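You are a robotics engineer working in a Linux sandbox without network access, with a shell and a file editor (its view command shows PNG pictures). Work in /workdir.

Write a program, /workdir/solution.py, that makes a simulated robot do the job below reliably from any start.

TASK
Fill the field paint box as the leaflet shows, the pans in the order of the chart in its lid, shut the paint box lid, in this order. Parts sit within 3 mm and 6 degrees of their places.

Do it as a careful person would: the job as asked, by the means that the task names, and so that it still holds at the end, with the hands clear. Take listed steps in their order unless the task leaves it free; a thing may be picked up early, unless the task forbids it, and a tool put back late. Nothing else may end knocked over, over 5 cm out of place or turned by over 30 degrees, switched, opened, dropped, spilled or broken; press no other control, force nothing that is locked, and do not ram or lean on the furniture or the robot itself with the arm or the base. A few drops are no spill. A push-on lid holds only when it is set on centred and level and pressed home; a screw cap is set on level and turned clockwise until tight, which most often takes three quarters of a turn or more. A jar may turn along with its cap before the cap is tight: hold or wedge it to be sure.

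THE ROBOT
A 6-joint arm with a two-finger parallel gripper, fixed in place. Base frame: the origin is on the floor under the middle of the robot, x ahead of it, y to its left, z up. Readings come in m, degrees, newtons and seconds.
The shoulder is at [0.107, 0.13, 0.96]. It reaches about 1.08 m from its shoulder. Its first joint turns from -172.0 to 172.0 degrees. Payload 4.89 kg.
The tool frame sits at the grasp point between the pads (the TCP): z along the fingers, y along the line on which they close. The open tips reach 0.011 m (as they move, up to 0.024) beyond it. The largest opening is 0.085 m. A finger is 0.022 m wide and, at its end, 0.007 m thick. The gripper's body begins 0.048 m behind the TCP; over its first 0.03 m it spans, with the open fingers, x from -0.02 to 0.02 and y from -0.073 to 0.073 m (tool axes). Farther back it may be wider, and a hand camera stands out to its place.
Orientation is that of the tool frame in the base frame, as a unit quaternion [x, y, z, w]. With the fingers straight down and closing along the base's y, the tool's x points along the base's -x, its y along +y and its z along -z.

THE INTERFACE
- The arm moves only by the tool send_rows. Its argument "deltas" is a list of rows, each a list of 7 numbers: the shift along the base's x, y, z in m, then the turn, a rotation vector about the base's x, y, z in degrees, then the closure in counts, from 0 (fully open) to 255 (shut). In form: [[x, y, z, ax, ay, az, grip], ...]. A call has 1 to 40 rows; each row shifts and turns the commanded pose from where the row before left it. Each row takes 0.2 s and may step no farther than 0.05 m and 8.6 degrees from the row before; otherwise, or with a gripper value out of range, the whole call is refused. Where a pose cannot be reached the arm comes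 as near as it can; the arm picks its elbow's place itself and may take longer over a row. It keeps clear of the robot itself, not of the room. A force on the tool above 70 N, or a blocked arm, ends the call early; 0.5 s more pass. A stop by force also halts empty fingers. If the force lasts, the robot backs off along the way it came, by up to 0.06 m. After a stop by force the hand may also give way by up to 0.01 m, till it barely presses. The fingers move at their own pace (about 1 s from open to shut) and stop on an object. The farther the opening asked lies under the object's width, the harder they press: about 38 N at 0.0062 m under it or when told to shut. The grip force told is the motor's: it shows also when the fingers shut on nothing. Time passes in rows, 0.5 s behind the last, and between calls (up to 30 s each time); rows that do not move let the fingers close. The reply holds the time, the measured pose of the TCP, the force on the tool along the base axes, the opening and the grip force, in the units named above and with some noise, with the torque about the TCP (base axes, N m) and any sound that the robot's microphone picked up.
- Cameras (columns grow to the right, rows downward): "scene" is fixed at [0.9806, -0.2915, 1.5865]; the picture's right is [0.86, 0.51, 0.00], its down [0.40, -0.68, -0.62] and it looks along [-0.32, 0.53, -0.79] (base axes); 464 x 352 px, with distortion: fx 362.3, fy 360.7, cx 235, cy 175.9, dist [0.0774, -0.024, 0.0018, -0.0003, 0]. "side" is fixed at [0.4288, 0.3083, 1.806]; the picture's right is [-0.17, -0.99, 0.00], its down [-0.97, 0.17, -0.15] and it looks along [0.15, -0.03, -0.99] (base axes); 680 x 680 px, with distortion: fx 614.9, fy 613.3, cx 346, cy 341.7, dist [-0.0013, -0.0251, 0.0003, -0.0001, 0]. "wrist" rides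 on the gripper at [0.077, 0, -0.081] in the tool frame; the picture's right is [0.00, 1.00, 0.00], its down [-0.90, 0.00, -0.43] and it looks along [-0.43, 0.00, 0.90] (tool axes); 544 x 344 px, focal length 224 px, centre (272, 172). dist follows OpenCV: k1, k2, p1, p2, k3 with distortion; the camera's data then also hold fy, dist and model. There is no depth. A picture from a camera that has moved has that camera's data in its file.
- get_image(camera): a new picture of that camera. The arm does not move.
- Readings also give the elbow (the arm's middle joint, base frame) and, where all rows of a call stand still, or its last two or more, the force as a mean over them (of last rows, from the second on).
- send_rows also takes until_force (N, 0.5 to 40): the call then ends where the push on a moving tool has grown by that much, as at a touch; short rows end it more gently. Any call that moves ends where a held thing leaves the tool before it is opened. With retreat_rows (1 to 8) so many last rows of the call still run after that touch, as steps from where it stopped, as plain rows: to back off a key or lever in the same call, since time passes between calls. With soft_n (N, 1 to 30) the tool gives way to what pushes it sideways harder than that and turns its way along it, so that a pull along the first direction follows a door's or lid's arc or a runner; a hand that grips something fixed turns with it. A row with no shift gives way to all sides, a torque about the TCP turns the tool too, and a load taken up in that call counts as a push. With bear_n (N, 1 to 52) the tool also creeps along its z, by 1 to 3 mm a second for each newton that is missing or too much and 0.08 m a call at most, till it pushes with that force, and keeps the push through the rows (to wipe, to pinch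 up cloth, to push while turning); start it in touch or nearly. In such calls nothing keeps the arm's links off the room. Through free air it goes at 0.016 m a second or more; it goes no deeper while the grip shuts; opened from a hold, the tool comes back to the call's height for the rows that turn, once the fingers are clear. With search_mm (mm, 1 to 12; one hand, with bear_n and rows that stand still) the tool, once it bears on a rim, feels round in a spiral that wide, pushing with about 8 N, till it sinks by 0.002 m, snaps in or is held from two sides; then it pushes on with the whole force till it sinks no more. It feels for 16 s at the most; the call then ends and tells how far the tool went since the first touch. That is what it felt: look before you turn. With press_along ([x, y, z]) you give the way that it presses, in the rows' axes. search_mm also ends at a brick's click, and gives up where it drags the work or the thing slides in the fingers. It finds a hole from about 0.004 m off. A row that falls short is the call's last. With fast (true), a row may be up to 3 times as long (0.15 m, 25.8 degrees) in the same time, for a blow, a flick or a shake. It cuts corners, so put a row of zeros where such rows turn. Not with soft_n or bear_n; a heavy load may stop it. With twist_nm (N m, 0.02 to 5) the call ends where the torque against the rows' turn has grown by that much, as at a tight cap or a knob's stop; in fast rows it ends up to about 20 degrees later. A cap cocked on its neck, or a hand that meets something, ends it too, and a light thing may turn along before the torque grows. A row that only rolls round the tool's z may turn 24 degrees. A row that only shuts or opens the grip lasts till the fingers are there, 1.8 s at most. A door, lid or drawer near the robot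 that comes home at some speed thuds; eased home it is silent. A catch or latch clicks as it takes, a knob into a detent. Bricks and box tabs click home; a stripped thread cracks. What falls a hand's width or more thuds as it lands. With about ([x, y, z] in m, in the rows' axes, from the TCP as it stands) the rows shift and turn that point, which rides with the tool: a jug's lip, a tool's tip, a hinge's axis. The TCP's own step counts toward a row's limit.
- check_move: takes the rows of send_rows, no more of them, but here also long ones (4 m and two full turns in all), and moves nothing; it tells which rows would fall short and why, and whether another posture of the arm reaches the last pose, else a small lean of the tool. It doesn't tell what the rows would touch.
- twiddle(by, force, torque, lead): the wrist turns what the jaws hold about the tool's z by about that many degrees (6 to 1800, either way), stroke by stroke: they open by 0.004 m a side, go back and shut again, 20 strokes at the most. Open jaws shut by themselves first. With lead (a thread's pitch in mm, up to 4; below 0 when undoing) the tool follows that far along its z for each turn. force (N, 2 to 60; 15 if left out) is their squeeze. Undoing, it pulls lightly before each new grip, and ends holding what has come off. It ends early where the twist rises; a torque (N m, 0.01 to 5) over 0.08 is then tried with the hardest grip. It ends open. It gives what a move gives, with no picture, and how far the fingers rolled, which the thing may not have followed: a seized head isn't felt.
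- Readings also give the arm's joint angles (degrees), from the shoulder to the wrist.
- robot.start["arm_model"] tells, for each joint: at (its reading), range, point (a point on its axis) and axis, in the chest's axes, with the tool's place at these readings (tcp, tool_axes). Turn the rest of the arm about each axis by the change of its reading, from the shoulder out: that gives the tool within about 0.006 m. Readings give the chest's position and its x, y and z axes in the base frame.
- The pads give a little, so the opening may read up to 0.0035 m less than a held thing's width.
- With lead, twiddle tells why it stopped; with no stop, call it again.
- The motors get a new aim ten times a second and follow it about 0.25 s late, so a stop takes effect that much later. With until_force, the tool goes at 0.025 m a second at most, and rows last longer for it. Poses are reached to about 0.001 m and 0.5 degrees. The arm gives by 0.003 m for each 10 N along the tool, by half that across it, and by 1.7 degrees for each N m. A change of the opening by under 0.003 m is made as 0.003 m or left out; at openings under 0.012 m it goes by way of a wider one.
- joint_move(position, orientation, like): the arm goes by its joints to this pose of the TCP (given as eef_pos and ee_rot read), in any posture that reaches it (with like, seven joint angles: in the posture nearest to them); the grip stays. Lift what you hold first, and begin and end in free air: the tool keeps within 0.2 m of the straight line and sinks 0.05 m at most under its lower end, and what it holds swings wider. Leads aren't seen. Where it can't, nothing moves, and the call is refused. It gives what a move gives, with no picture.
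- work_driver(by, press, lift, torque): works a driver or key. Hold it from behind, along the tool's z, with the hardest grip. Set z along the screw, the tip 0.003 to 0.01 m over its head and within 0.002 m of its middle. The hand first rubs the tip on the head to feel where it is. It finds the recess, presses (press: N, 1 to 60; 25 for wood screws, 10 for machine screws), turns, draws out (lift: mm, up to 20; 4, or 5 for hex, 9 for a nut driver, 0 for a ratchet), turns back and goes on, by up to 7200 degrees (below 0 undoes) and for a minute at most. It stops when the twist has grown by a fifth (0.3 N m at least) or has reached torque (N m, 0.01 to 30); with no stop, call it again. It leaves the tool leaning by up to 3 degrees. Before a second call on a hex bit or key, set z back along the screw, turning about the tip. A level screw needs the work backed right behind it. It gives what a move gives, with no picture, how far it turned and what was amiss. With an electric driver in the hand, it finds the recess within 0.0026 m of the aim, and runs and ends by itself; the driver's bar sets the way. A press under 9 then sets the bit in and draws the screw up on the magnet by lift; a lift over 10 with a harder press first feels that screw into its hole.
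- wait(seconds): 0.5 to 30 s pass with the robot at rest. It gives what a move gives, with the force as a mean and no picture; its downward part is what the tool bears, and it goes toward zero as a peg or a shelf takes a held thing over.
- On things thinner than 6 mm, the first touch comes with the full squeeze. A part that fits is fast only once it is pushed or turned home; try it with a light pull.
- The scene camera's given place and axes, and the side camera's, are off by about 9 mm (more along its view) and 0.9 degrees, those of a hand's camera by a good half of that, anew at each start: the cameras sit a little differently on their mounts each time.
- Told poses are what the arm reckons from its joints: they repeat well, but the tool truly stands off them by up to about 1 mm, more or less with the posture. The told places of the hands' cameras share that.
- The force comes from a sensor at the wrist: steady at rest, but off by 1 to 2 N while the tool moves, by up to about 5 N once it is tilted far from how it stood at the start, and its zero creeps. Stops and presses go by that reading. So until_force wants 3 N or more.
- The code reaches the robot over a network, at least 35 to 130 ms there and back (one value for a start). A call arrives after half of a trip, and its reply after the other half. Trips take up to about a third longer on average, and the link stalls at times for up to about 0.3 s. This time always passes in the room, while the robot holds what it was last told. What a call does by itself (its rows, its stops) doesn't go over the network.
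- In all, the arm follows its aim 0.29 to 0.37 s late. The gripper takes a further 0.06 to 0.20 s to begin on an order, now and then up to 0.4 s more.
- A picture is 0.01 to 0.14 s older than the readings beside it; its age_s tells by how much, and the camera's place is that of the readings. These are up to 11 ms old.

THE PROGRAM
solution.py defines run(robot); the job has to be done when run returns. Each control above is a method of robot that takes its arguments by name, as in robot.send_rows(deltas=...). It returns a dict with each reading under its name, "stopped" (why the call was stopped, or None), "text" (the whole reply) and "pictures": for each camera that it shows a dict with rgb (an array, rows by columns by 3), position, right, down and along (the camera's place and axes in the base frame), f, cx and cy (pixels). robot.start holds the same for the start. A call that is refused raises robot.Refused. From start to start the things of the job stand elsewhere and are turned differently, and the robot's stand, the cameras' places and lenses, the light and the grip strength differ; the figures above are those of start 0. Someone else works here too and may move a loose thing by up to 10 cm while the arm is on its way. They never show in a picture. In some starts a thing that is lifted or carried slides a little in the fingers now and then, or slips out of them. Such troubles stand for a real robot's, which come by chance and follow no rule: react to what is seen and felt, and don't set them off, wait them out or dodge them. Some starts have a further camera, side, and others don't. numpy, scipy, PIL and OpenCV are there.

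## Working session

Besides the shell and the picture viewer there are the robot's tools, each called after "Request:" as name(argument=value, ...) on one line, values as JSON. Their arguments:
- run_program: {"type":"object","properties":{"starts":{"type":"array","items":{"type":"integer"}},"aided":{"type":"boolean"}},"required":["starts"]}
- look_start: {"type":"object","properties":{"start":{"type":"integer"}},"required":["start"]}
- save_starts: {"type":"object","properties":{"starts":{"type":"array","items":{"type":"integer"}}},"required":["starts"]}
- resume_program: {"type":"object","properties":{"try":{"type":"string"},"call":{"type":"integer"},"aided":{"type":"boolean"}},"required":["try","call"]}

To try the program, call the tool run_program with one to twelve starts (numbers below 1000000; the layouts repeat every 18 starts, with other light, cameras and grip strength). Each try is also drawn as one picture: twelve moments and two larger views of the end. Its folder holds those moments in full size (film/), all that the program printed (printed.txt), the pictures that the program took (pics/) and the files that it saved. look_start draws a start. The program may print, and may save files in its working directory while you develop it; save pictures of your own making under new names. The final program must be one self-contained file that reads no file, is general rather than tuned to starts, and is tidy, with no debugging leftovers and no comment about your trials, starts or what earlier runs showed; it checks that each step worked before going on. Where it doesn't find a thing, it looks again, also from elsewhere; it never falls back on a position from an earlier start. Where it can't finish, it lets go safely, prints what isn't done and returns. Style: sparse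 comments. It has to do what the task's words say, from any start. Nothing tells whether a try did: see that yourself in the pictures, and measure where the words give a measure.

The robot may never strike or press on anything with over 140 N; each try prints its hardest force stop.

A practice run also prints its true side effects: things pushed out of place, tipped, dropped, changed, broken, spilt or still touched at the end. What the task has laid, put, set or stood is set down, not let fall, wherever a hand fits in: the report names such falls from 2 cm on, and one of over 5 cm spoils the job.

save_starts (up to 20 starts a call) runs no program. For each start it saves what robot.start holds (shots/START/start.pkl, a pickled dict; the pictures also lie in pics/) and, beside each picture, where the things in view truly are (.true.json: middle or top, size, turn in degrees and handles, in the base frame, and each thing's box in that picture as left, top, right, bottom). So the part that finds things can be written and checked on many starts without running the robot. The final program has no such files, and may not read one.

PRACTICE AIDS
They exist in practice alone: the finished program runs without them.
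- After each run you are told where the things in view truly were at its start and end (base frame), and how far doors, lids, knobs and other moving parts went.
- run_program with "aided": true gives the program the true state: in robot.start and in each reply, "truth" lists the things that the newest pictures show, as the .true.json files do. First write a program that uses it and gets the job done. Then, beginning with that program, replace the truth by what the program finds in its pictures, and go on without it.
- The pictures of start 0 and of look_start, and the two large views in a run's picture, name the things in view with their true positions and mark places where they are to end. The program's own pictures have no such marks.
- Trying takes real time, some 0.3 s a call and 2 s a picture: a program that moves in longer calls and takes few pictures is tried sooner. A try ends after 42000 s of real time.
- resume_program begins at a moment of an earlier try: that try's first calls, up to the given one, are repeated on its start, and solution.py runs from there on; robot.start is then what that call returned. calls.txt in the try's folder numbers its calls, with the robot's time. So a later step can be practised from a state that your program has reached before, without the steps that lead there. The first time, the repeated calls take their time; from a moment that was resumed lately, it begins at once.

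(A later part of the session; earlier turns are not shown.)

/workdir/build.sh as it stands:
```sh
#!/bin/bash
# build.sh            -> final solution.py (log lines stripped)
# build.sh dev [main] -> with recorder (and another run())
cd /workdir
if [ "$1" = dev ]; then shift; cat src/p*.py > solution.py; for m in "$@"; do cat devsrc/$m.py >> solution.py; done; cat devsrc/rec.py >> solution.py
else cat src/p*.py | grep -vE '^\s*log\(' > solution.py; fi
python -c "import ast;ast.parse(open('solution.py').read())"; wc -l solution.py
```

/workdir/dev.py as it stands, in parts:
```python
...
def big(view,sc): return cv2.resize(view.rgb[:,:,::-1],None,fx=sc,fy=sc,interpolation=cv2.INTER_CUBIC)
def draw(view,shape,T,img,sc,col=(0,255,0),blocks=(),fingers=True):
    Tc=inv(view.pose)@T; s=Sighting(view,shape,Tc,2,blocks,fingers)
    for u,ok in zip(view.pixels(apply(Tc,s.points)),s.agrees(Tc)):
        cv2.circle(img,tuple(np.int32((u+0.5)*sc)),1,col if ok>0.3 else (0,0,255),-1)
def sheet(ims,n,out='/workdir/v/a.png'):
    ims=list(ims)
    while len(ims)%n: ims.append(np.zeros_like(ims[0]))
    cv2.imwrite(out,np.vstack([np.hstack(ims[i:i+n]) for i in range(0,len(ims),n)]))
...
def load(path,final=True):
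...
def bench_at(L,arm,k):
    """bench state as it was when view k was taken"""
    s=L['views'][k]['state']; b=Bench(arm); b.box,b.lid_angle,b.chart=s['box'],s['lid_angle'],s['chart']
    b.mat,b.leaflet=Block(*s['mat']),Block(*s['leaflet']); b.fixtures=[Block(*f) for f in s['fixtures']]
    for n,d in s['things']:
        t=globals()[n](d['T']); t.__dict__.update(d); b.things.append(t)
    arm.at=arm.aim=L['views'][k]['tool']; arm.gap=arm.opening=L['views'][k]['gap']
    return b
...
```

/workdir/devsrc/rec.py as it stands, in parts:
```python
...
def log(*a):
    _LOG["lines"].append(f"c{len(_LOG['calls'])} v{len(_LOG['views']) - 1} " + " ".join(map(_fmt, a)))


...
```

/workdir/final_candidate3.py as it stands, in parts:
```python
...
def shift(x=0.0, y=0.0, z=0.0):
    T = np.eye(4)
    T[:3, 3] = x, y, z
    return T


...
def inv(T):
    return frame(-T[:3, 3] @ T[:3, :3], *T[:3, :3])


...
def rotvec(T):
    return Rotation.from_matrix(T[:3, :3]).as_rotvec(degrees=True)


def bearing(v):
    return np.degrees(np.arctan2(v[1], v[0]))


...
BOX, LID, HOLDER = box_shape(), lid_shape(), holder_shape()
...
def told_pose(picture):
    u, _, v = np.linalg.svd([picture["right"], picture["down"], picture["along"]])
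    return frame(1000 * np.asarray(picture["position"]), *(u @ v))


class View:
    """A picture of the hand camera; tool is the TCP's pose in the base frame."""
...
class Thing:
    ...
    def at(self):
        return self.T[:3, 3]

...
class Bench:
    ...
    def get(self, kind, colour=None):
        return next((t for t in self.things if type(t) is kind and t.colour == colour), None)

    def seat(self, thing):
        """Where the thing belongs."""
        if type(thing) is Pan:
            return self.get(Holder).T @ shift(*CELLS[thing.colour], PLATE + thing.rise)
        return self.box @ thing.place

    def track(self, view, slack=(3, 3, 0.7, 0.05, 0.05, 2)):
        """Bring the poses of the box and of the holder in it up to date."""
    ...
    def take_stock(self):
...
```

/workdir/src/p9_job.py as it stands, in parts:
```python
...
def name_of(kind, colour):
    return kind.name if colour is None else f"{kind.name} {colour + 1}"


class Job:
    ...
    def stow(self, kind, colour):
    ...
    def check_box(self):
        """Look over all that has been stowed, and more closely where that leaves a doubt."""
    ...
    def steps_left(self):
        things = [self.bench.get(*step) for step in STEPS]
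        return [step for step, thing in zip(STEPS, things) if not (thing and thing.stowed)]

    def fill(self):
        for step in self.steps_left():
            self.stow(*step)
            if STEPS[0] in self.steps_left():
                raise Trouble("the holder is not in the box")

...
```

```bash
cd /workdir; ls runs/031_start1026/pics | head -8; ls runs/031_start1026/pics | wc -l; cat runs/031_start1026/pics/$(ls runs/031_start1026/pics | grep json | sed -n 30p); echo; cat runs/031_start1026/printed.txt; sed -n 50,135p runs/031_start1026/calls.txt | awk '{printf "%s:%s%s ", $1,$2,($4=="get_image"?"i":"")}'; echo; sed -n 50,101p runs/032_start1026/calls.txt | awk '{printf "%s:%s%s ", $1,$2,($4=="get_image"?"i":"")}'
```

```text
000_scene.json
000_scene.png
000_side.json
000_side.png
000_wrist.json
000_wrist.png
002_wrist.json
002_wrist.png
1512
{"position": [0.4837, 0.3257, 0.8632], "right": [-0.764, -0.6452, -0.0003], "down": [-0.583, 0.6901, 0.4287], "along": [-0.2764, 0.3278, -0.9034], "f": 223.9, "cx": 272.0, "cy": 172.0, "age_s": 0.017}
The paint pan 1 is not stowed: it does not go down
The paint pan 2 is not stowed: the grip did not hold
The paint pan 3 is not stowed: the grip did not hold
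The paint pan 4 is not stowed: it does not go down
The paint pan 5 is not stowed: it does not go down
The paint pan 6 is not stowed: it does not go down
The paint pan 7 is not stowed: it does not go down
The paint pan 8 is not stowed: it does not go down
The paint pan 9 is not stowed: the grip did not hold; it slipped out; it does not go down
Not done: paint pan 1, paint pan 2, paint pan 3, paint pan 4, paint pan 5, paint pan 6, paint pan 7, paint pan 8, paint pan 9, shutting the lid.
50:120.4i 51:121.8 52:123.6 53:127.7 54:129.0 55:131.0 56:132.7 57:132.8i 58:136.4 59:138.5 60:138.6i 61:142.8 62:142.9i 63:148.0 64:151.7 65:151.8i 66:153.8 67:155.9 68:157.8 69:157.9i 70:159.9 71:164.3 72:164.4i 73:166.2 74:167.9 75:170.9 76:172.4 77:174.3 78:176.1 79:176.1i 80:179.6 81:181.5 82:181.6i 83:185.8 84:185.8i 85:191.4 86:194.3 87:194.4i 88:196.3 89:198.7 90:200.6 91:200.7i 92:202.6 93:211.0 94:211.1i 95:212.9 96:214.7 97:217.4 98:219.1 99:221.0 100:222.7 101:222.8i 102:225.4 103:227.4 104:227.4i 105:231.7 106:231.7i 107:238.7 108:242.4 109:242.5i 110:244.5 111:246.8 112:248.7 113:248.8i 114:250.8 115:254.9 116:254.9i 117:256.8 118:258.5 119:260.2 120:261.9 121:263.7 122:266.2 123:268.1 124:270.1 125:271.8 126:271.9i 127:274.2 128:276.1 129:276.2i 130:280.5 131:280.5i 132:289.1 133:293.0 134:293.1i 135:295.1 
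50:106.0i 51:107.3 52:109.2 53:113.3 54:114.7 55:116.6 56:118.3 57:118.4i 58:121.9 59:124.0 60:124.1i 61:128.1 62:128.2i 63:132.3 64:136.0 65:136.1i 66:138.0 67:140.2 68:141.9 69:141.9i 70:143.9 71:148.3 72:148.3i 73:150.1 74:151.8 75:154.8 76:156.3 77:158.2 78:159.9 79:160.0i 80:163.5 81:165.2 82:165.3i 83:169.4 84:169.5i 85:173.6 86:176.5 87:176.6i 88:178.5 89:180.9 90:182.8 91:182.9i 92:184.8 93:193.0 94:193.1i 95:194.9 96:196.7 97:199.4 98:201.1 99:203.0 100:204.7 101:204.8i 
```

```bash
cd /workdir; cat src/p3_vision.py; sed -n 1,215p src/p4_things.py
```

```text
# ---------------------------------------------------------------- pictures

GRID_STEP, GRID_HEIGHT = 1.25, 6.0
GRID = np.stack(np.meshgrid(np.arange(-530, 520, GRID_STEP), np.arange(-220, 420, GRID_STEP), 0), -1)[:, :, 0]


def sample(image, pixels):
    return cv2.remap(image, np.float32(pixels), None, cv2.INTER_LINEAR, borderMode=cv2.BORDER_REPLICATE)


class Rig:
    """What all views share: the work frame, the camera's pose on the tool and the light's colour."""

    def __init__(self, mount):
        self.work, self.mount, self.light = np.eye(4), mount, np.ones(3, np.float32)


def told_pose(picture):
    u, _, v = np.linalg.svd([picture["right"], picture["down"], picture["along"]])
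    return frame(1000 * np.asarray(picture["position"]), *(u @ v))


class View:
    """A picture of the hand camera; tool is the TCP's pose in the base frame."""

    def __init__(self, picture, rig, tool, gap):
        self.rig, self.tool, self.gap, self.rgb = rig, tool, gap, picture["rgb"]
        self.linear = cv2.GaussianBlur(255 * (np.float32(self.rgb) / 255) ** 2.2, (0, 0), 0.6)
        self.focal = picture["f"]
        self.centre = np.array([picture["cx"], picture["cy"]]) - 0.5
        self.update()

    def update(self):
        r, g, b = np.moveaxis(self.linear / self.rig.light, 2, 0)
        self.channels = {"white": np.minimum(np.minimum(r, g), b), "warm": r,
                         "yellow": 100 + 100 * (g - b) / (g + b + 1), "red": 100 + 100 * (r - g) / (r + g + 1)}
        self.blind = self.cover(finger_blocks(self.gap) + HAND_BODY[:1], inv(self.rig.mount), 0.8)

    def cover(self, blocks, to_camera=None, grow=0.0):
        """A mask of the pixels that these blocks take up."""
        to_camera = inv(self.pose) if to_camera is None else to_camera
        mask = np.zeros(self.rgb.shape[:2], np.uint8)
        for block in blocks:
            points = apply(to_camera, block.grown(grow).skin(max(block.half) / 2))
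            points = points[points[:, 2] > 10]
            if len(points):
                cv2.fillConvexPoly(mask, cv2.convexHull(np.int32(self.pixels(points).round())), 1)
        return mask

    @property
    def pose(self):
        return inv(self.rig.work) @ self.tool @ self.rig.mount

    @property
    def eye(self):
        return self.pose[:3, 3]

    def pixels(self, points):
        """Where points, given in the camera's frame, lie in the picture."""
        return points[..., :2] / np.maximum(points[..., 2:], 1.0) * self.focal + self.centre

    def project(self, points):
        return self.pixels(apply(inv(self.pose), points))

    def rays(self, pixels):
        p = (np.asarray(pixels, float).reshape(-1, 2) - self.centre) / self.focal
        return np.column_stack([p, np.ones(len(p))]) @ self.pose[:3, :3].T

    def on_level(self, pixels, z):
        rays = self.rays(pixels)
        return self.eye + rays * (z - self.eye[2]) / rays[:, 2:]

    def shows(self, pixels, fingers=True, margin=3):
        height, width = self.blind.shape
        u, v = np.moveaxis(pixels, -1, 0)
        inside = (u > margin) & (v > margin) & (u < width - 1 - margin) & (v < height - 1 - margin)
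        if fingers:
            inside &= self.blind[np.int32(v * inside + 0.5), np.int32(u * inside + 0.5)] == 0
        return inside

    def sees(self, points, blocks=()):
        points = np.asarray(points, float).reshape(-1, 3)
        seen = self.shows(self.project(points))
        for block in blocks:
            seen &= ~block.hides(points, self.eye)
        return seen

    def colours(self, points):
        """The colours at these points, as under white light."""
        return sample(self.linear, self.project(np.reshape(points, (-1, 1, 3))))[:, 0] / self.rig.light

    def from_above(self, z, screens):
        """The channels, redrawn on the grid at that height; nan where it is not seen."""
        points = apply(inv(self.pose), GRID + z * Z)
        at = self.pixels(points)
        hidden = sample(self.blind | self.cover(screens, grow=2), at) > 0
        seen = self.shows(at, False) & ~hidden & (points[..., 2] > 30) & (points[..., 2] < 520)
        return {name: np.where(seen, sample(c, at), np.nan) for name, c in self.channels.items()}


class Sighting:
    """A shape's edges as matched in one view, for a pose in the camera's frame."""

    def __init__(self, view, shape, T, reach, blocks=(), fingers=True):
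        points, eye = shape.points, inv(T)[:3, 3]
        at = view.pixels(apply(T, points))
        keep = view.shows(at, fingers, reach + 2)
        keep &= (unit(eye - points) * shape.normal).sum(1) > 0.12
        for block in [*shape.blocks, *blocks]:
            keep[keep] = ~block.hides(points[keep], eye)
        self.view, self.play, self.points, at = view, shape.play, points[keep], at[keep]
        along = unit(view.pixels(apply(T, self.points + 0.1 * shape.along[keep])) - at)
        out = view.pixels(apply(T, self.points + 0.1 * shape.out[keep])) - at
        self.normal = unit(out - along * (out * along).sum(1, keepdims=True))

        steps = np.arange(-reach - 1, reach + 1.01, 0.5)
        line = at[:, None] + steps[:, None] * self.normal[:, None]
        profile = line[..., 0]
        if len(at):
            profile = sum(sample(view.channels[shape.channel], line + k * along[:, None]) for k in (-1, 0, 1)) / 3
        slope = profile[:, :-2] - profile[:, 2:]
        slope = np.where(shape.signed[keep, None], slope, abs(slope))
        left, middle, right = slope[:, :-2], slope[:, 1:-1], slope[:, 2:]
        steps = steps[2:-2]
        merit = np.where((middle >= left) & (middle > right), np.sqrt(np.maximum(middle, 0)), 0)
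        best = np.arange(len(at)), (merit * np.exp(-0.5 * (steps / reach) ** 2)).argmax(1)
        bend = np.maximum(2 * middle[best] - left[best] - right[best], 1e-6)
        offset = steps[best[1]] + np.clip(0.25 * (right[best] - left[best]) / bend, -0.5, 0.5)
        contrast = merit[best] ** 2 / (profile.mean(1) + 4)
        self.weight = np.clip((contrast - 0.015) / 0.06, 0, 1)
        if shape.swells:
            offset -= np.clip(offset @ self.weight / (self.weight.sum() + 1), 0, 1.2)
        self.target = at + offset[:, None] * self.normal

    def errors(self, T):
        return ((self.view.pixels(apply(T, self.points)) - self.target) * self.normal).sum(1)

    def agrees(self, T):
        return self.weight * (abs(self.errors(T)) < self.play)


def align(place, items, slack, reaches=(5, 3, 2)):
    """Find the values x for which shapes, posed by place(x), lie on their edges.

    items holds the other arguments of a Sighting for each of these poses; slack
    is how far each value may be from 0. Also gives how well each item agrees.
    """
    slack = np.asarray(slack, float)
    x = np.zeros(len(slack))
    for reach in reaches:
        sightings = [Sighting(item[0], item[1], T, reach, *item[2:]) for item, T in zip(items, place(x))]

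        def errors(values):
            return np.concatenate([s.errors(T) for s, T in zip(sightings, place(values))])

        weight, r = np.concatenate([s.weight for s in sightings]), errors(x)
        J = np.column_stack([(errors(x + 1e-3 * d) - r) / 1e-3 for d in np.eye(len(x))])
        step = np.zeros(len(x))
        for scale in np.geomspace(reach / 2, max(0.3, reach / 8), 6):
            w = weight / (1 + ((r + J @ step) / scale) ** 2) / scale
            step = -np.linalg.solve((J.T * w) @ J + np.diag(slack ** -2), (J.T * w) @ r + x / slack ** 2)
        x += step
    return x, [s.agrees(T) for s, T in zip(sightings, place(x))]


def share(agreements, least=12):
    """The part of the visible edge points that was found in place."""
    return sum(a.sum() for a in agreements) / max(least, sum(len(a) for a in agreements))



# ---------------------------------------------------------------- the loose things

Grip = collections.namedtuple("Grip", "T width cost")
FROM_ABOVE = turn(Y, 180)


def grip_at(T, width, pitch, depth, offset=0.0, cost=0.0):
    """The jaws close along T's y; the tips, pitched from T's z, pass its origin by depth."""
    return Grip(T @ turn(Y, pitch) @ shift(offset, 0, depth - tip_reach(width)), width, cost)


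class Thing:
    """A loose part.

    rise is how high its frame is over a level support. drops are the heights from which it may
    be let go, and lead is how far it then slides back. tremor is the shift and the turn in the
    fingers that a view cannot tell from none.
    """

    name, half, rise, sure, squeeze = "", np.zeros(3), 0.0, 0.7, 3.0
    slack, reaches = (6, 6, 5, 12, 12, 12), (5, 3, 2)
    alike = [np.eye(4), turn(Z, 180)]
    drops, entry, lead = (0.6, 1.2, 2.0, 3.0), BOX_TOP - BOX_FLOOR, 0.0
    colour, skews, springy, tremor = None, False, False, (1.2, 4.0)

    def __init__(self, T):
        self.T, self.fit, self.seen, self.eye = T, 0.0, 0, None
        self.level = self.held = self.stowed = False

    @property
    def at(self):
        return self.T[:3, 3]

    @property
    def in_box(self):
        return max(abs(self.at[:2]) - (BOX_X, BOX_Y)) < 0

    @property
    def lowest(self):
        return lowest(self.blocks())

    @property
    def merit(self):
        return self.fit + 0.04 * min(self.seen, 3) + 0.04 * self.level

    @property
    def solids(self):
        return [Block(np.eye(4), self.half)]

    def blocks(self):
        return moved(self.solids, self.T)

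    def refine(self, views, screens, slack=None, reaches=None, axes=np.eye(4)):
        """Fit the pose to the views that show it; fit then tells how well they agree."""
        views = [v for v in views if self.held or v.sees(self.at + 0.5 * self.half.max() * RING, screens).mean() > 0.4]
        views = sorted(views, key=lambda v: norm(v.eye - self.at))[:4]
        views = [v for v in views if norm(v.eye - self.at) < max(400, 1.3 * norm(views[0].eye - self.at))]
        self.fit, self.seen, self.level = 0.0, len(views), False
        if views:
            self.eye, T, back = views[0].eye, self.T, inv(self.T)
            cameras, pivot = [inv(v.pose) for v in views], frame(self.at, *axes[:3, :3].T)
            items = [(v, self.shape(apply(back, v.eye)), moved(screens, back), not self.held) for v in views]

            def place(x):
                self.T = pivot @ twist(x) @ inv(pivot) @ T
                return [camera @ self.T for camera in cameras]

            slack = slack or np.multiply(self.slack, (1, 1, 0.15 if len(views) == 1 else 1, 1, 1, 1))
            found = align(place, items, slack, reaches or self.reaches)[1]
            self.fit = share(found, 0.5 * len(items[0][1].points))
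        return self

    def gauge(self, view, screens, seat):
        """Measure where it lies in its seat."""
        self.refine([view], screens, (3, 3, 0.1, 1, 1, 4))

    def view_cost(self, direction, earlier):
        """How little a view from that direction adds to those from the earlier ones."""
        return sum(3 * max(0, 35 - between(direction, e)) for e in earlier)

    def misfit(self, goal):
        """How far, and by what angle, it is from that pose."""
        return norm(self.at - goal[:3, 3]), min(norm(rotvec(inv(goal) @ self.T @ A)) for A in self.alike)

    def check(self, views, screens):
        """Whether its colours bear out what its edges say."""
        return True

    def lying(self):
        """The nearest level attitude, and its height over the support."""
        return swing(self.T[:3, 2], Z) @ attitude(self.T), self.rise

    def rest_on(self, levels, views, screens):
        """Take it to lie flat on one of these levels, unless the views say otherwise."""
        R, rise = self.lying()
        z, tilt = min(levels, key=lambda z: abs(z + rise - self.at[2])) + rise, norm(rotvec(R @ inv(self.T)))
        if self.eye is not None and abs(z - self.at[2]) < 9 and tilt < 18:
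            other, ray = copy.copy(self), self.at - self.eye
            other.T = shift(*self.at + ray * (z - self.at[2]) / ray[2]) @ R
            other.refine(views, screens, (4, 4, 0.05, 0.02, 0.02, 8), (3, 2))
            if other.fit > self.fit - (0.12 if abs(z - self.at[2]) < 2.5 and tilt < 8 else 0.04):
                self.T, self.fit, self.level = other.T, other.fit, True
        return self

    def restings(self):
        """The ways to set it down for a new grip, the most useful first."""
        return [shift(z=self.rise)]

    def faces_gripped(self):
        return [(FROM_ABOVE, 2 * self.half[1]), (turn(Z, 90) @ FROM_ABOVE, 2 * self.half[0])]

    def loose_grips(self):
        """Grips by two opposite faces, from any side, rated by how much the pads cover."""
        grips = []
        for T, width in self.faces_gripped():
            face = Block(np.eye(4), abs(self.half @ abs(T[:3, :3])) * (1, 0, 1)).skin(1.5)
            for pitch, depth, offset in itertools.product(range(0, 360, 5), (4.5, 2, -1, -4), (0, 4, -4)):
                x, _, z = apply(turn(Y, -pitch), face).T
                area = 2.0 * ((abs(x - offset) < PAD_HALF) & (z < depth)).sum()
                if area > 45:
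                    grips += [grip_at(T @ turn(Z, side), width, sign * pitch, depth, sign * offset, 2500 / area)
                              for side, sign in ((0, 1), (180, -1))]
        return grips


class Holder(Thing):
    name, half, solids, squeeze = "pan holder", np.array([*HOLDER_HALF, 0]), HOLDER.blocks, 4.0
    slack, reaches, sure = (8, 8, 5, 2, 2, 4), (8, 5, 3, 2), 0.6
    alike, drops, tremor = [np.eye(4)], (0.3,), (0.5, 0.7)
    place = shift(-23.3, 12.3, BOX_FLOOR)

    def shape(self, eye):
        return HOLDER

    @classmethod
    def guesses(cls, view, top, levels):
        white = np.where(abs(top["yellow"] - 100) < 17, top["white"], np.nan)
        for factor in (1.5, 2, 2.6) if np.isfinite(white).any() else ():
            mask = ndimage.binary_closing(white > factor * np.nanpercentile(white, 35), iterations=3)
            for at, yaw in blobs(mask, (150, 185), (105, 140), 40):
                yield cls(flat(*at, wrap(yaw, 180)))

    def grips(self):
        rib = shift(z=CELL_TOP + 1.5) @ FROM_ABOVE
        return [grip_at(rib @ turn(Z, side), 2 * RIB_HALF[1], pitch, -corner_dip(pitch), cost=2 * abs(pitch))
                for side in (0, 180) for pitch in (0, 10, -10, 20, -20)]

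    loose_grips = grips


class Cup(Thing):
    name, half, rise, squeeze = "water cup", np.array([18.0, 18.0, 9.0]), 9.0, 2.5
    slack, sure = (5, 5, 5, 10, 10, 0.01), 0.55
    rim = Shape([ring(18.0, 9.0), ring(16.6, 9.0, bright=False)], swells=True)
    solids = [Block(turn(Z, a), (17.4, 4.7, 9)) for a in range(0, 180, 30)]
    alike = [turn(Z, a) for a in range(0, 360, 15)]
    place = shift(83.1, 42.4, BOX_FLOOR + rise)

    def shape(self, eye):
        return self.rim

    @classmethod
    def guesses(cls, view, top, levels):
        for z in (7, 13, 19):
            white = np.log(view.from_above(z, ())["white"] + 4)
            white = np.float32(np.where(np.isfinite(top["white"] + white), white, 0))
            ridge = np.minimum(cv2.morphologyEx(white, cv2.MORPH_TOPHAT, np.ones((5, 5))), 0.2)
            arcs = [sum(np.roll(ridge, np.int32(np.round(p[:2] / GRID_STEP)), (0, 1)) for p in arc)
                    for arc in np.split(ring(17.3, 0, count=32), 4)]
            merit = (np.min(arcs, 0) + np.mean(arcs, 0)) / (16 * 0.2)
            peaks = np.argwhere((merit == ndimage.maximum_filter(merit, 25)) & (merit > 0.3))
            for v, u in sorted(peaks, key=lambda p: -merit[tuple(p)])[:3]:
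                yield cls(shift(*GRID[v, u, :2], z - cls.rise))

    def misfit(self, goal):
        return norm(self.at - goal[:3, 3]), between(self.T[:3, 2], Z)

    def grips(self):
        return [grip_at(A @ FROM_ABOVE, 36, 0, -3.0) for A in self.alike]

    def loose_grips(self):
        return [grip_at(FROM_ABOVE, 36, pitch, depth, cost=10 - depth)
                for pitch in range(-45, 46, 15) for depth in (3, 0, -3)]


class Sponge(Thing):
    name, half, rise, squeeze = "sponge", np.array([17.0, 22.0, 8.5]), 8.5, 12.0
    reaches, skews, springy = (7, 5, 3, 2), True, True
    rounding = 2 * unit(Block(np.eye(4), (1, 1, 1)).skin(1))
    hull = (Block(np.eye(4), half - 2).corners()[:, None] + rounding).reshape(-1, 3)
    place = shift(83.1, -17.8, BOX_FLOOR + rise)

    def shape(self, eye):
        return Shape([hull_edges(self.hull, eye)], channel="yellow", swells=True, play=1.5)

    @classmethod
    def guesses(cls, view, top, levels):
        for at, yaw in blobs(top["yellow"] > 148, (36, 68), (27, 56)):
            tilts = [0 * X] + [18 * d for d in (X, -X, Y, -Y)] * (len(levels(at)) > 1)
            for tilt, z, quarter in itertools.product(tilts, levels(at), (90, 0)):
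                centre = view.on_level(view.project(at), z + cls.rise + 0.15 * norm(tilt))[0]
                yield cls(shift(*centre) @ turn(tilt) @ turn(Z, yaw + quarter))

    def grips(self):
        return [grip_at(A @ FROM_ABOVE, 44, pitch, 0.5 - corner_dip(pitch), cost=abs(pitch))
                for A in self.alike for pitch in (0, 12, -12)]


class Rod(Thing):
    """A round thing along x. Its bay is too narrow for the fingers, so it is let go at the rim.

    waists are the places to grip it, each with its width. crest is where a finger tip
    presses on it to nudge it, and gearing how much farther the tip then has to go sideways.
```

```bash
cd /workdir; cat > offl.py <<'EOF'
from dev import *
from PIL import Image
def offline(run_pics,run_log):
    L,arm,V=load(run_log)
    d=L['views'][5]; pic=L['calls'][d['call']][2]['pictures']['wrist']
    off=inv(told_pose(pic))@d['tool']
    def view(c,gap=85):
        j=json.load(open(f'/workdir/runs/{run_pics}/pics/{c:03d}_wrist.json'))
        j['rgb']=np.array(Image.open(f'/workdir/runs/{run_pics}/pics/{c:03d}_wrist.png').convert('RGB'))
        v=View(j,arm.rig,told_pose(j)@off,gap); v.call=c; return v
    def tool(c):
        j=json.load(open(f'/workdir/runs/{run_pics}/pics/{c:03d}_wrist.json'))
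        return inv(arm.rig.work)@told_pose(j)@off
    cs=sorted(int(os.path.basename(f).split('_')[0]) for f in glob.glob(f'/workdir/runs/{run_pics}/pics/*_wrist.json'))
    return L,arm,V,view,tool,cs
EOF
cat > t_o1.py <<'EOF'
from offl import *
L,arm,V,view,tool,cs=offline('031_start1026','032_start1026')
out=[]
for c in cs:
    if 100<c<620:
        T=tool(c)
        if abs(T[0,3])<130 and abs(T[1,3])<100: out.append(f"{c}:({T[0,3]:.0f},{T[1,3]:.0f},{T[2,3]:.0f})")
print(' '.join(out))
EOF
timeout 200 python t_o1.py
```

```text
117:(-62,43,56) 125:(-62,43,70) 142:(-36,43,55) 153:(-36,44,71) 158:(-7,-93,52) 170:(-10,43,55) 178:(-10,42,70) 195:(17,43,56) 205:(17,43,70) 221:(40,41,54) 233:(40,42,68) 277:(-89,-16,53) 289:(-89,-17,69) 309:(-62,-17,55) 318:(-62,-16,71) 357:(-39,-18,56) 364:(-39,-18,71) 401:(-9,-17,56) 411:(-10,-16,70) 426:(14,-18,55) 435:(13,-18,71) 450:(40,-18,53) 458:(39,-19,69) 473:(81,42,57) 481:(82,42,71) 519:(80,-17,52) 531:(81,-18,66) 547:(-44,-59,56) 560:(-77,-58,46) 580:(-14,-61,47) 595:(71,-60,56) 603:(92,-62,47) 605:(-16,-17,67) 607:(84,-17,67) 609:(-122,37,39) 611:(-90,30,74) 613:(-63,31,75) 615:(-40,37,74) 617:(-13,37,74) 619:(12,37,74)
```

```bash
cd /workdir; cat > t_o2.py <<'EOF'
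from offl import *
import dev
L,arm,V,view,tool,cs=offline('031_start1026','032_start1026')
b=bench_at(L,arm,len(L['views'])-1)
h=b.get(Holder); b.get(Pan,1).stowed=True
print(h.at, b.box[:3,3])
order=[125,153,178,205,233,289,318,364,411,435,458]
def show(c): print(c,'box',b.box[:3,3].round(1),rotvec(b.box).round(2),'holder',h.at.round(1),rotvec(h.T).round(2))
for k,c in zip(range(2,12),[125,153,178,205,233,289,318,364,411,435,458]):
    pass
for k,c in zip(range(2,13),order):
    k=min(k,11)
    v=view(c,50); b.track(v); show(c)
    t=b.get(Pan,k)
    if t is None: continue
    t.T=b.seat(t); t.stowed=True
for c in (481,531,560,580,603,605,607,609,611,613,615):
    v=view(c,85 if c>600 else 50); b.track(v); show(c)
ims=[]
for c in (605,607,609,611):
    v=view(c); img=big(v,2); draw(v,HOLDER,h.T,img,2); ims.append(img)
sheet(ims,2)
EOF
timeout 300 python t_o2.py
```

```text
[-24.33  12.22   3.9 ] [-0.19  0.11  0.18]
125 box [0.4 1.2 0.5] [-0.09  0.01  0.03] holder [-23.   13.1   4.2] [-0.12  0.24 -0.14]
153 box [0.1 1.2 0.4] [-0.11  0.02 -0.  ] holder [-23.1  13.    3.9] [-0.13  0.23 -0.17]
178 box [0.3 1.  0.5] [-0.15  0.04  0.03] holder [-22.9  12.8   4.1] [-0.12  0.23 -0.16]
205 box [0.1 0.9 0.6] [-0.16  0.05  0.01] holder [-23.3  12.7   4.2] [-0.12  0.23 -0.17]
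233 box [-2.2 -0.2  0.6] [-0.17  0.01 -0.04] holder [-25.4  11.7   4.3] [-0.12  0.2  -0.22]
289 box [0.2 1.2 0.4] [-0.18  0.01 -0.  ] holder [-23.2  13.2   4.3] [-0.13  0.2  -0.16]
318 box [0.3 1.1 0.4] [-0.17  0.01  0.05] holder [-22.8  13.2   4.1] [-0.12  0.19 -0.16]
364 box [-1.9 -0.1  0.2] [-0.16  0.04  0.08] holder [-25.3  11.9   4. ] [-0.13  0.17 -0.12]
411 box [-0.1  1.3  0.3] [-0.16  0.05 -0.  ] holder [-26.   13.3   4.4] [-0.14  0.16 -0.18]
435 box [-2.6  0.1  0.4] [-0.16  0.01  0.01] holder [-26.1  12.    4.3] [-0.14  0.14 -0.07]
458 box [-2.4 -0.5  0.3] [-0.17 -0.02  0.03] holder [-26.1  11.7   3.8] [-0.14  0.14 -0.18]
481 box [-2.6 -0.1  0.3] [-0.18 -0.03 -0.04] holder [-25.6  11.7   3.5] [-0.15  0.13 -0.33]
531 box [-2.4 -0.3  0.4] [-0.18 -0.05 -0.01] holder [-25.7  11.9   3.8] [-0.15  0.13 -0.15]
560 box [-3.3  1.5  0.5] [-0.18 -0.05  0.08] holder [-27.   13.3   4.6] [-0.14  0.13 -0.09]
580 box [-2.1  0.4  0.5] [-0.18 -0.05 -0.06] holder [-26.   12.4   4.3] [-0.13  0.12 -0.09]
603 box [-2.5  0.1  0.5] [-0.2  -0.05 -0.12] holder [-25.6  12.3   3.7] [-0.12  0.12 -0.19]
605 box [-1.9 -0.   0.8] [-0.18 -0.05 -0.03] holder [-25.5  12.1   3.9] [-0.12  0.12 -0.26]
607 box [-2.1 -0.3  0.8] [-0.17 -0.07 -0.01] holder [-25.   11.9   4. ] [-0.12  0.12 -0.18]
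609 box [-0.2  1.4  1. ] [-0.16 -0.05  0.01] holder [-23.6  13.2   3.8] [-0.12  0.12 -0.19]
611 box [-0.3  1.5  0.8] [-0.16 -0.05  0.01] holder [-23.9  13.2   4.1] [-0.12  0.11 -0.2 ]
613 box [-0.8  1.4  0.8] [-0.17 -0.04  0.  ] holder [-23.8  13.2   4.1] [-0.13  0.1  -0.23]
615 box [-0.3  1.3  0.9] [-0.17 -0.03 -0.02] holder [-23.1  13.1   4. ] [-0.14  0.1  -0.24]
```

```bash
cd /workdir; cat > devsrc/exp6.py <<'EOF'


# ---- dev experiment: stop after the check and a first repair
def _work(self):
    self.bench.take_stock()
    self.fill()
    log("CHECK")
    self.check_box()
    log("LEFT", [name_of(*s) for s in self.steps_left()])
    for step in self.steps_left()[:1]:
        self.stow(*step)


Job.work = _work
EOF
./build.sh dev exp6; cat runs/031_start1019/printed.txt; cat > t_o3.py <<'EOF'
from offl import *
L,arm,V=load('032_start1026')
for k in (3,10,21,22,27,28,30,33,34):
    d=L['views'][k]; pic=L['calls'][d['call']][2]['pictures']['wrist']
    off=inv(told_pose(pic))@d['tool']; print(k,off[:3,3],(told_pose(pic)@shift(*inv(arm.rig.mount)[:3,3]))[:3,3]-d['tool'][:3,3], bearing(d['tool'][:3,0]))
EOF
timeout 100 python t_o3.py
```

```text
2452 solution.py
The paint pan 1 is not stowed: it does not go down
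The paint pan 2 is not stowed: the grip did not hold
The paint pan 3 is not stowed: the grip did not hold; it does not go down
The paint pan 4 is not stowed: the grip did not hold
The paint pan 5 is not stowed: the fingers met something
Not done: paint pan 1, paint pan 2, paint pan 3, paint pan 4, paint pan 5, centring the water cup, shutting the lid.
3 [ -0.66  35.42 106.14] [ 2.25 -2.4  -9.95] 139.96225654949467
10 [ -0.68  33.46 105.69] [  1.08   2.9  -10.67] -104.80141290361287
21 [  0.69  33.74 105.58] [-3.27  5.71 -9.19] -44.996199064259976
22 [  0.66  33.87 105.64] [-3.19  5.59 -9.19] -45.010977494570234
27 [  0.34  33.66 105.81] [-3.53  5.41 -8.95] -44.81997416077803
28 [  0.47  33.79 105.7 ] [-3.46  5.41 -9.11] -44.83188357740899
30 [ -0.83  34.92 105.9 ] [ 4.99  1.16 -9.43] -164.93375856741875
33 [  0.46  34.11 105.59] [-3.21  5.28 -9.35] -45.12170555909364
34 [  0.44  33.94 105.49] [-3.4   5.37 -9.37] -44.62903786605892
```

Request:
run_program(starts=[1026,1019], aided=true)

```text
start 1026: the program ran to its end; ended at 1273 s after 646 calls; force stops 0; side effects: none; picture: runs/033_start1026/film.png
truly, at the start (base frame, m): pan holder middle [0.578, 0.479, 0.768], turned -45.0 degrees; paint pan middle [0.435, 0.383, 0.757], turned 130.0 degrees; paint pan middle [0.726, -0.029, 0.757], turned -24.0 degrees; paint pan middle [0.486, 0.233, 0.757], turned -62.0 degrees; paint pan middle [0.574, 0.16, 0.757], turned -75.0 degrees; paint pan middle [0.799, -0.086, 0.757], turned 61.0 degrees; paint pan middle [0.356, 0.385, 0.757], turned -9.0 degrees; paint pan middle [0.989, 0.202, 0.746], turned -135.0 degrees; paint pan middle [0.427, 0.297, 0.757], turned 72.0 degrees; paint pan middle [0.945, 0.269, 0.746], turned -46.0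 degrees; paint pan middle [0.712, 0.416, 0.757], turned -56.0 degrees; paint pan middle [0.485, 0.619, 0.746], turned 37.0 degrees; paint pan middle [0.803, -0.018, 0.757], turned -157.0 degrees; travel brush middle [0.931, 0.168, 0.762], turned -45.0 degrees; gouache tube middle [0.863, 0.123, 0.757], turned -96.0 degrees; small sponge middle [1.002, 0.061, 0.755], turned 62.0 degrees
truly, at the end (base frame, m): pan holder middle [0.651, 0.253, 0.764], turned -45.0 degrees; paint pan middle [0.626, 0.32, 0.764], turned 134.0 degrees; paint pan middle [0.645, 0.302, 0.764], turned 134.0 degrees; paint pan middle [0.663, 0.283, 0.764], turned -45.0 degrees; paint pan middle [0.682, 0.264, 0.764], turned -45.0 degrees; paint pan middle [0.699, 0.246, 0.764], turned 135.0 degrees; paint pan middle [0.718, 0.227, 0.764], turned -45.0 degrees; paint pan middle [0.583, 0.278, 0.764], turned -45.0 degrees; paint pan middle [0.602, 0.259, 0.764], turned 135.0 degrees; paint pan middle [0.621, 0.241, 0.764], turned -45.0 degrees; paint pan middle [0.639, 0.222, 0.764], turned -45.0 degrees; paint pan middle [0.657, 0.204, 0.764], turned -45.0 degrees; paint pan middle [0.676, 0.186, 0.764], turned 135.0 degrees; travel brush middle [0.586, 0.216, 0.761], turned -45.0 degrees; gouache tube middle [0.659, 0.141, 0.761], turned -49.0 degrees; small sponge middle [0.705, 0.156, 0.763], turned -45.0 degrees
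Not done: shutting the lid.
cpu 123 calls 646 views 150

start 1019: the program ran to its end; ended at 1549 s after 831 calls; force stops 0; side effects: none; picture: runs/033_start1019/film.png
truly, at the start (base frame, m): pan holder middle [0.747, 0.48, 0.768], turned -90.0 degrees; paint pan middle [0.718, 0.608, 0.75], turned -106.0 degrees; paint pan middle [0.499, -0.012, 0.757], turned -62.0 degrees; paint pan middle [0.742, 0.121, 0.757], turned 18.0 degrees; paint pan middle [0.514, 0.11, 0.757], turned -136.0 degrees; paint pan middle [0.559, -0.108, 0.752], turned -168.0 degrees; paint pan middle [0.617, 0.63, 0.746], turned -2.0 degrees; paint pan middle [0.618, 0.024, 0.757], turned 5.0 degrees; paint pan middle [0.512, 0.476, 0.757], turned -172.0 degrees; paint pan middle [0.798, 0.27, 0.757], turned 10.0 degrees; paint pan middle [0.515, 0.355, 0.757], turned 50.0 degrees; paint pan middle [0.609, 0.572, 0.757], turned 138.0 degrees; paint pan middle [0.847, -0.046, 0.75], turned 176.0 degrees; travel brush middle [0.777, 0.01, 0.762], turned -90.0 degrees; gouache tube middle [0.653, 0.015, 0.757], turned -90.0 degrees; small sponge middle [0.73, -0.073, 0.759], turned 88.0 degrees
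truly, at the end (base frame, m): pan holder middle [0.641, 0.27, 0.764], turned -90.0 degrees; paint pan middle [0.67, 0.336, 0.764], turned -90.0 degrees; paint pan middle [0.67, 0.309, 0.764], turned -90.0 degrees; paint pan middle [0.671, 0.283, 0.764], turned 90.0 degrees; paint pan middle [0.671, 0.257, 0.764], turned -90.0 degrees; paint pan middle [0.67, 0.231, 0.764], turned -90.0 degrees; paint pan middle [0.67, 0.204, 0.764], turned -90.0 degrees; paint pan middle [0.611, 0.335, 0.764], turned 90.0 degrees; paint pan middle [0.611, 0.309, 0.764], turned -90.0 degrees; paint pan middle [0.611, 0.283, 0.764], turned 89.0 degrees; paint pan middle [0.611, 0.256, 0.764], turned 90.0 degrees; paint pan middle [0.611, 0.231, 0.764], turned 90.0 degrees; paint pan middle [0.611, 0.205, 0.764], turned 90.0 degrees; travel brush middle [0.566, 0.289, 0.761], turned -90.0 degrees; gouache tube middle [0.567, 0.183, 0.761], turned -90.0 degrees; small sponge middle [0.61, 0.163, 0.763], turned 90.0 degrees
Not done: paint pan 2, paint pan 3, paint pan 4, paint pan 5, paint pan 6, paint pan 7, paint pan 8, paint pan 9, paint pan 10, paint pan 12, centring the pan holder, centring the paint pan, shutting the lid.
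cpu 151 calls 831 views 201
```

```bash
cd /workdir; for s in 1019 1026; do echo == $s; grep -B8 -A200 CHECK runs/033_start$s/log.txt | cut -c1-150 | head -120; done
```

```text
== 1019
c632 v156 held 0.71 [0.6 -0.0 0.1] [0.0 3.2 0.1] 14.90 17.90
c632 v156 track box [-0.8 -0.2 -0.1 -0.0 0.0 -0.1] 0.86 0.50 (123 6)
c632 v156 track holder [0.0 -0.4 0.0 0.0 0.0 0.1] 0.82 50
c632 v156 drop 8.99 0.30 [-0.1 0.1 -0.0]
c636 v156 down False [-0.1 0.1 0.2] [0.6 -0.1 -0.3] 6.01
c641 v157 track box [-0.2 0.0 0.1 -0.0 -0.0 0.1] 0.90 1.00 (187 14)
c641 v157 track holder [-0.0 0.2 -0.2 0.0 0.0 0.1] 0.96 83
c641 v157 verify 1.00 [0.3 -0.2 -0.1] (0.43 0.48)
c641 v157 CHECK
c645 v159 track box [0.4 -0.0 0.4 0.0 0.0 -0.0] 0.98 0.98 (183 66)
c645 v159 track holder [1.8 -0.4 0.2 0.0 0.0 -0.1] 0.86 140
c645 v159 track box [-0.3 0.3 -0.5 0.0 -0.0 -0.0] 0.96 1.00 (212 81)
c645 v159 track holder [-0.0 0.3 -0.5 0.0 0.0 -0.0] 0.84 115
c645 v159 final water cup None 0.47 [1.6 1.1 -0.5] (2.00 1.56)
c645 v159 final sponge None 1.00 [0.5 -0.4 -0.1] (0.60 0.27)
c645 v159 final brush None 1.00 [1.0 -2.3 0.0] (2.46 0.99)
c647 v160 track box [0.3 -0.5 0.6 -0.0 -0.0 -0.1] 0.94 0.00 (155 0)
c647 v160 track holder [0.7 -0.0 0.2 0.0 -0.0 0.0] 0.96 93
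c647 v160 verify 1.00 [1.0 -0.8 0.0] (1.30 1.12)
c647 v160 final paint tube None 1.00 [0.0 0.5 -0.6] (0.74 0.28)
c647 v160 final paint pan 0 1.00 [2.8 -0.1 0.6] (2.90 3.34)
c649 v161 track box [-0.1 0.4 -0.3 0.0 -0.0 0.2] 0.73 0.77 (63 53)
c649 v161 track holder [0.6 -0.7 0.1 -0.0 -0.0 0.0] 0.83 77
c649 v161 verify 0.98 [2.5 -0.1 0.5] (2.53 2.63)
c649 v161 final paint pan 1 1.00 [2.6 0.8 0.5] (2.76 2.59)
c651 v162 track box [-0.3 -0.3 0.1 0.0 0.0 -0.1] 0.92 0.86 (81 71)
c651 v162 track holder [-0.3 -0.2 -0.2 -0.0 0.0 0.0] 0.74 134
c651 v162 verify 1.00 [2.7 0.0 0.7] (2.84 1.79)
c651 v162 final paint pan 2 1.00 [3.6 1.4 0.5] (3.93 2.01)
c653 v163 track box [0.1 0.3 -0.3 -0.0 -0.0 -0.0] 1.00 0.89 (98 80)
c653 v163 track holder [-0.0 0.4 -0.1 -0.0 0.0 -0.1] 0.71 178
c653 v163 verify 1.00 [3.3 0.4 0.7] (3.37 1.23)
c653 v163 final paint pan 3 0.99 [2.5 1.0 0.5] (2.72 3.60)
c655 v164 track box [-0.3 -0.0 0.2 -0.0 -0.0 -0.0] 0.97 0.91 (142 79)
c655 v164 track holder [0.1 0.0 0.3 -0.0 0.0 0.0] 0.65 215
c655 v164 verify 0.95 [2.6 0.1 0.3] (2.59 2.71)
c655 v164 final paint pan 4 1.00 [3.1 0.9 0.2] (3.28 1.57)
c657 v165 track box [0.3 -0.2 -0.2 -0.0 -0.0 0.0] 0.94 0.92 (165 77)
c657 v165 track holder [0.2 -0.1 -0.0 -0.0 0.0 -0.0] 0.63 230
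c657 v165 verify 1.00 [3.2 0.1 0.3] (3.22 1.48)
c657 v165 final paint pan 5 1.00 [3.4 0.9 0.1] (3.49 1.85)
c659 v166 track box [-0.2 0.2 0.2 0.0 -0.0 -0.0] 0.96 0.96 (163 70)
c659 v166 track holder [-0.1 0.2 -0.0 -0.0 0.0 0.1] 0.61 221
c659 v166 verify 0.99 [3.5 0.0 0.2] (3.48 1.81)
c659 v166 final paint pan 6 1.00 [2.7 0.5 0.7] (2.84 2.47)
c661 v167 track box [0.7 -0.3 -0.0 -0.0 -0.0 -0.1] 0.75 0.61 (107 18)
c661 v167 track holder [-0.6 0.3 0.2 0.0 0.0 -0.0] 0.63 160
c661 v167 verify 0.94 [3.7 -0.1 0.5] (3.76 1.70)
c661 v167 final paint pan 7 0.98 [3.5 -0.1 0.2] (3.47 1.53)
c663 v168 track box [-0.3 0.1 -0.0 -0.0 -0.0 0.1] 0.96 1.00 (132 27)
c663 v168 track holder [0.9 -0.1 -0.1 0.0 0.0 0.0] 0.59 233
c663 v168 verify 0.98 [2.8 0.1 0.4] (2.80 0.88)
c663 v168 final paint pan 8 1.00 [3.0 -0.1 0.6] (3.05 1.60)
c665 v169 track box [-0.2 -0.0 0.1 -0.0 -0.0 -0.0] 0.98 0.97 (150 38)
c665 v169 track holder [-0.2 -0.0 0.2 0.0 0.0 -0.0] 0.56 296
c665 v169 verify 0.95 [2.9 0.0 0.4] (2.97 1.27)
c665 v169 final paint pan 9 1.00 [2.6 0.5 -0.1] (2.60 3.28)
c667 v170 track box [-0.1 -0.0 -0.1 -0.0 0.0 -0.1] 0.97 0.93 (174 41)
c667 v170 track holder [0.2 -0.0 0.0 0.0 0.0 0.0] 0.53 340
c667 v170 verify 0.98 [3.0 0.1 -0.0] (2.98 2.54)
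c667 v170 final paint pan 10 1.00 [2.1 0.2 0.2] (2.09 0.41)
c667 v170 final paint pan 11 1.00 [2.6 0.2 -0.2] (2.64 2.43)
c669 v171 track box [-0.0 -0.1 -0.4 -0.0 -0.0 0.1] 0.97 1.00 (187 42)
c669 v171 track holder [-0.1 -0.1 -0.5 0.0 -0.0 0.0] 0.53 274
c669 v171 verify 1.00 [2.8 -0.0 0.3] (2.86 2.63)
c669 v171 box [-0.4 -0.2 -0.0] [-0.1 -0.2 -0.0]
c669 v171 LEFT (paint pan 1 paint pan 2 paint pan 3 paint pan 4 paint pan 5 paint pan 6 paint pan 7 paint pan 8 paint pan 9 paint pan 10 paint pan 12)
c673 v173 == paint pan 0 (0 [-89.0 42.5 13.8] 1.00 2 False 3.71)
c673 v173 plan paint pan 0 3.71 30 40 False
c676 v174 pregrasp 0.78 [0.5 0.4 -0.2] [-0.2 1.4 -0.4]
c679 v174 gripped 30.00 17.60 [-1.1 0.8 0.1] 30 30
c680 v175 held 0.88 [-0.2 -0.1 -0.0] [0.0 -0.0 -0.8] 30.00 17.60
c680 v175 held 0.90 [0.6 -0.1 -1.7] [-0.1 -1.9 -0.2] 30.00 17.60
c681 v175 drop 0.76 0.30 [0.0 1.2 0.0]
c683 v176 held 1.00 [-0.5 -0.0 0.3] [-0.3 0.4 0.4] 30.00 17.40
c683 v176 track box [0.6 0.2 0.4 0.0 0.0 0.0] 0.98 0.81 (101 54)
c683 v176 track holder [-0.2 -0.2 0.1 -0.0 0.0 -0.0] 0.53 290
c683 v176 drop 0.76 0.30 [0.0 1.2 -0.0]
c686 v176 down True [-0.2 -0.1 0.3] [0.2 -0.2 5.4] 3.94
c689 v177 held 1.00 [-0.6 0.0 0.5] [-0.3 0.3 0.5] 30.00 17.40
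c689 v177 track box [-0.0 -0.1 0.1 0.0 0.0 -0.0] 0.99 0.80 (101 54)
c689 v177 track holder [0.1 -0.0 0.1 -0.0 0.0 -0.0] 0.52 290
c689 v177 drop 0.77 0.30 [0.0 1.2 -0.0]
c692 v177 down True [-0.4 -0.7 0.4] [-0.3 0.2 5.1] 3.93
c695 v178 held 1.00 [-0.4 -0.0 0.4] [-0.4 0.5 0.5] 30.00 17.70
c695 v178 track box [-0.1 0.0 0.0 0.0 0.0 -0.0] 0.99 0.81 (102 53)
c695 v178 track holder [-0.2 0.1 0.0 -0.0 0.0 0.1] 0.52 290
c695 v178 drop 0.77 0.30 [0.0 1.2 -0.0]
c698 v178 down True [-0.0 -1.0 0.3] [0.0 0.3 5.1] 3.93
c701 v179 held 1.00 [-0.5 -0.0 0.4] [-0.3 0.3 0.5] 30.00 16.80
c701 v179 track box [-0.1 0.0 -0.1 0.0 0.0 -0.0] 1.00 0.81 (101 53)
c701 v179 track holder [-0.2 0.0 -0.1 -0.0 0.0 -0.0] 0.54 290
c701 v179 drop 0.77 0.30 [0.0 1.2 -0.0]
c704 v179 down True [-0.0 0.2 0.2] [0.1 -0.0 5.4] 3.93
c707 v180 held 1.00 [-0.6 -0.0 0.5] [-0.4 0.3 0.5] 30.00 16.70
c707 v180 track box [0.3 -0.1 -0.0 0.0 0.0 0.0] 1.00 0.81 (101 53)
c707 v180 track holder [0.4 -0.1 0.0 -0.0 0.0 -0.0] 0.52 290
c707 v180 drop 0.77 0.30 [0.0 1.2 -0.0]
c710 v180 down True [-0.3 -0.1 0.6] [-0.3 0.2 5.4] 3.93
c713 v181 held 1.00 [-0.4 0.0 0.3] [-0.4 0.5 0.6] 30.00 17.30
c713 v181 track box [-0.3 0.2 0.0 0.0 0.0 -0.0] 0.99 0.81 (101 54)
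c713 v181 track holder [-0.4 0.2 -0.0 -0.0 0.0 -0.0] 0.52 291
c713 v181 drop 0.78 0.30 [0.0 1.2 -0.0]
c716 v181 down True [0.0 0.1 0.7] [0.0 -0.1 5.6] 3.92
c719 v182 held 1.00 [-0.4 0.0 0.3] [-0.3 0.5 0.5] 30.00 17.50
c719 v182 track box [0.0 -0.1 0.1 0.0 0.0 0.0] 1.00 0.85 (100 54)
c719 v182 track holder [-0.2 -0.1 0.0 -0.0 0.0 0.1] 0.52 291
c719 v182 drop 0.78 0.30 [0.0 1.2 -0.0]
c722 v182 down True [0.3 -0.3 0.1] [0.1 -0.1 5.1] 3.92
c724 v182 TROUBLE it does not go down
c726 v183 held 0.97 [-0.4 -0.0 0.3] [-0.2 0.5 0.4] 30.00 17.00
c726 v183 drop 0.60 0.30 [-0.0 -0.0 -0.0]
c728 v184 held 0.97 [-0.2 -0.0 0.0] [-0.2 0.5 0.4] 30.00 17.60
c728 v184 drop 0.60 0.30 [-0.0 -0.0 -0.0]
c731 v184 down False [0.1 0.2 0.2] [-0.9 0.1 0.4] 4.10
c739 v186 == paint pan 0 (0 [-201.7 -9.6 6.0] 1.00 2 True 0.00)
c739 v186 plan paint pan 0 0.00 30 46 False
c742 v187 pregrasp 1.00 [0.1 0.2 0.0] [0.0 0.0 -0.1]
c745 v187 gripped 30.00 17.50 [-1.1 0.2 0.2] 30 30
c746 v188 held 0.92 [-0.6 -0.1 -0.0] [-0.0 0.0 0.1] 30.00 17.50
== 1026
c616 v144 stroke [0.0 1.3 0.0] -0.59 [0.7 -0.6 5.1] 0 0.29
c622 v145 track box [0.1 -0.2 0.1 -0.0 0.0 0.1] 0.85 0.92 (187 11)
c622 v145 track holder [0.1 -0.0 -0.1 0.0 -0.0 0.0] 0.96 103
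c622 v145 verify 0.97 [-0.5 -0.8 1.7] (1.95 5.93)
c634 v145 stroke [0.0 0.9 0.0] -0.74 [0.2 -0.8 2.6] 0 0.30
c640 v146 track box [-0.1 0.2 0.1 0.0 -0.0 0.0] 0.86 1.00 (184 15)
c640 v146 track holder [-0.1 0.2 0.1 0.0 -0.0 -0.0] 1.00 88
c640 v146 verify 0.97 [-0.9 -1.0 1.6] (2.08 6.48)
c640 v146 CHECK
c644 v148 track box [0.3 -0.5 0.5 0.0 0.0 0.1] 0.87 0.99 (151 69)
c644 v148 track holder [-0.2 -0.4 -0.6 0.0 -0.0 -0.1] 0.92 146
c644 v148 track box [-0.3 0.2 -0.1 0.0 -0.0 -0.1] 0.82 1.00 (197 81)
c644 v148 track holder [0.1 0.1 0.3 0.0 -0.0 0.0] 0.97 145
c644 v148 final water cup None 0.62 [2.3 0.8 -0.2] (2.41 1.44)
c646 v149 track box [-0.2 0.0 -0.3 0.0 0.0 -0.0] 0.90 0.89 (201 83)
c646 v149 track holder [-0.2 -0.3 -0.5 0.0 -0.0 -0.0] 0.95 123
c646 v149 verify 0.62 [0.6 -0.6 0.2] (0.92 1.62)
c646 v149 final sponge None 1.00 [1.1 -0.8 -0.1] (1.35 0.75)
c646 v149 final brush None 1.00 [1.0 -0.7 0.0] (1.24 0.34)
c646 v149 final paint tube None 0.97 [-0.9 -0.6 1.6] (1.93 6.20)
c646 v149 final paint pan 0 1.00 [0.1 0.0 1.3] (1.26 2.91)
c646 v149 final paint pan 1 1.00 [0.4 0.5 1.1] (1.27 2.47)
c646 v149 final paint pan 2 1.00 [0.9 0.3 1.1] (1.49 1.85)
c646 v149 final paint pan 3 1.00 [-0.0 0.7 0.9] (1.13 3.49)
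c646 v149 final paint pan 4 1.00 [-0.7 0.4 1.0] (1.27 2.44)
c646 v149 final paint pan 5 0.95 [0.0 0.4 0.5] (0.67 2.11)
c646 v149 final paint pan 6 1.00 [-0.2 -0.2 1.3] (1.32 2.57)
c646 v149 final paint pan 7 1.00 [0.4 -0.3 0.9] (1.07 1.56)
c646 v149 final paint pan 8 1.00 [0.4 0.1 1.4] (1.43 1.62)
c646 v149 final paint pan 9 1.00 [0.9 -0.5 0.9] (1.37 0.60)
c646 v149 final paint pan 10 1.00 [0.1 0.1 0.6] (0.60 0.79)
c646 v149 final paint pan 11 1.00 [0.0 0.3 0.8] (0.85 1.93)
c646 v149 box [-0.0 0.3 -0.1] [-0.3 -0.0 -0.0]
c646 v149 LEFT ()
```

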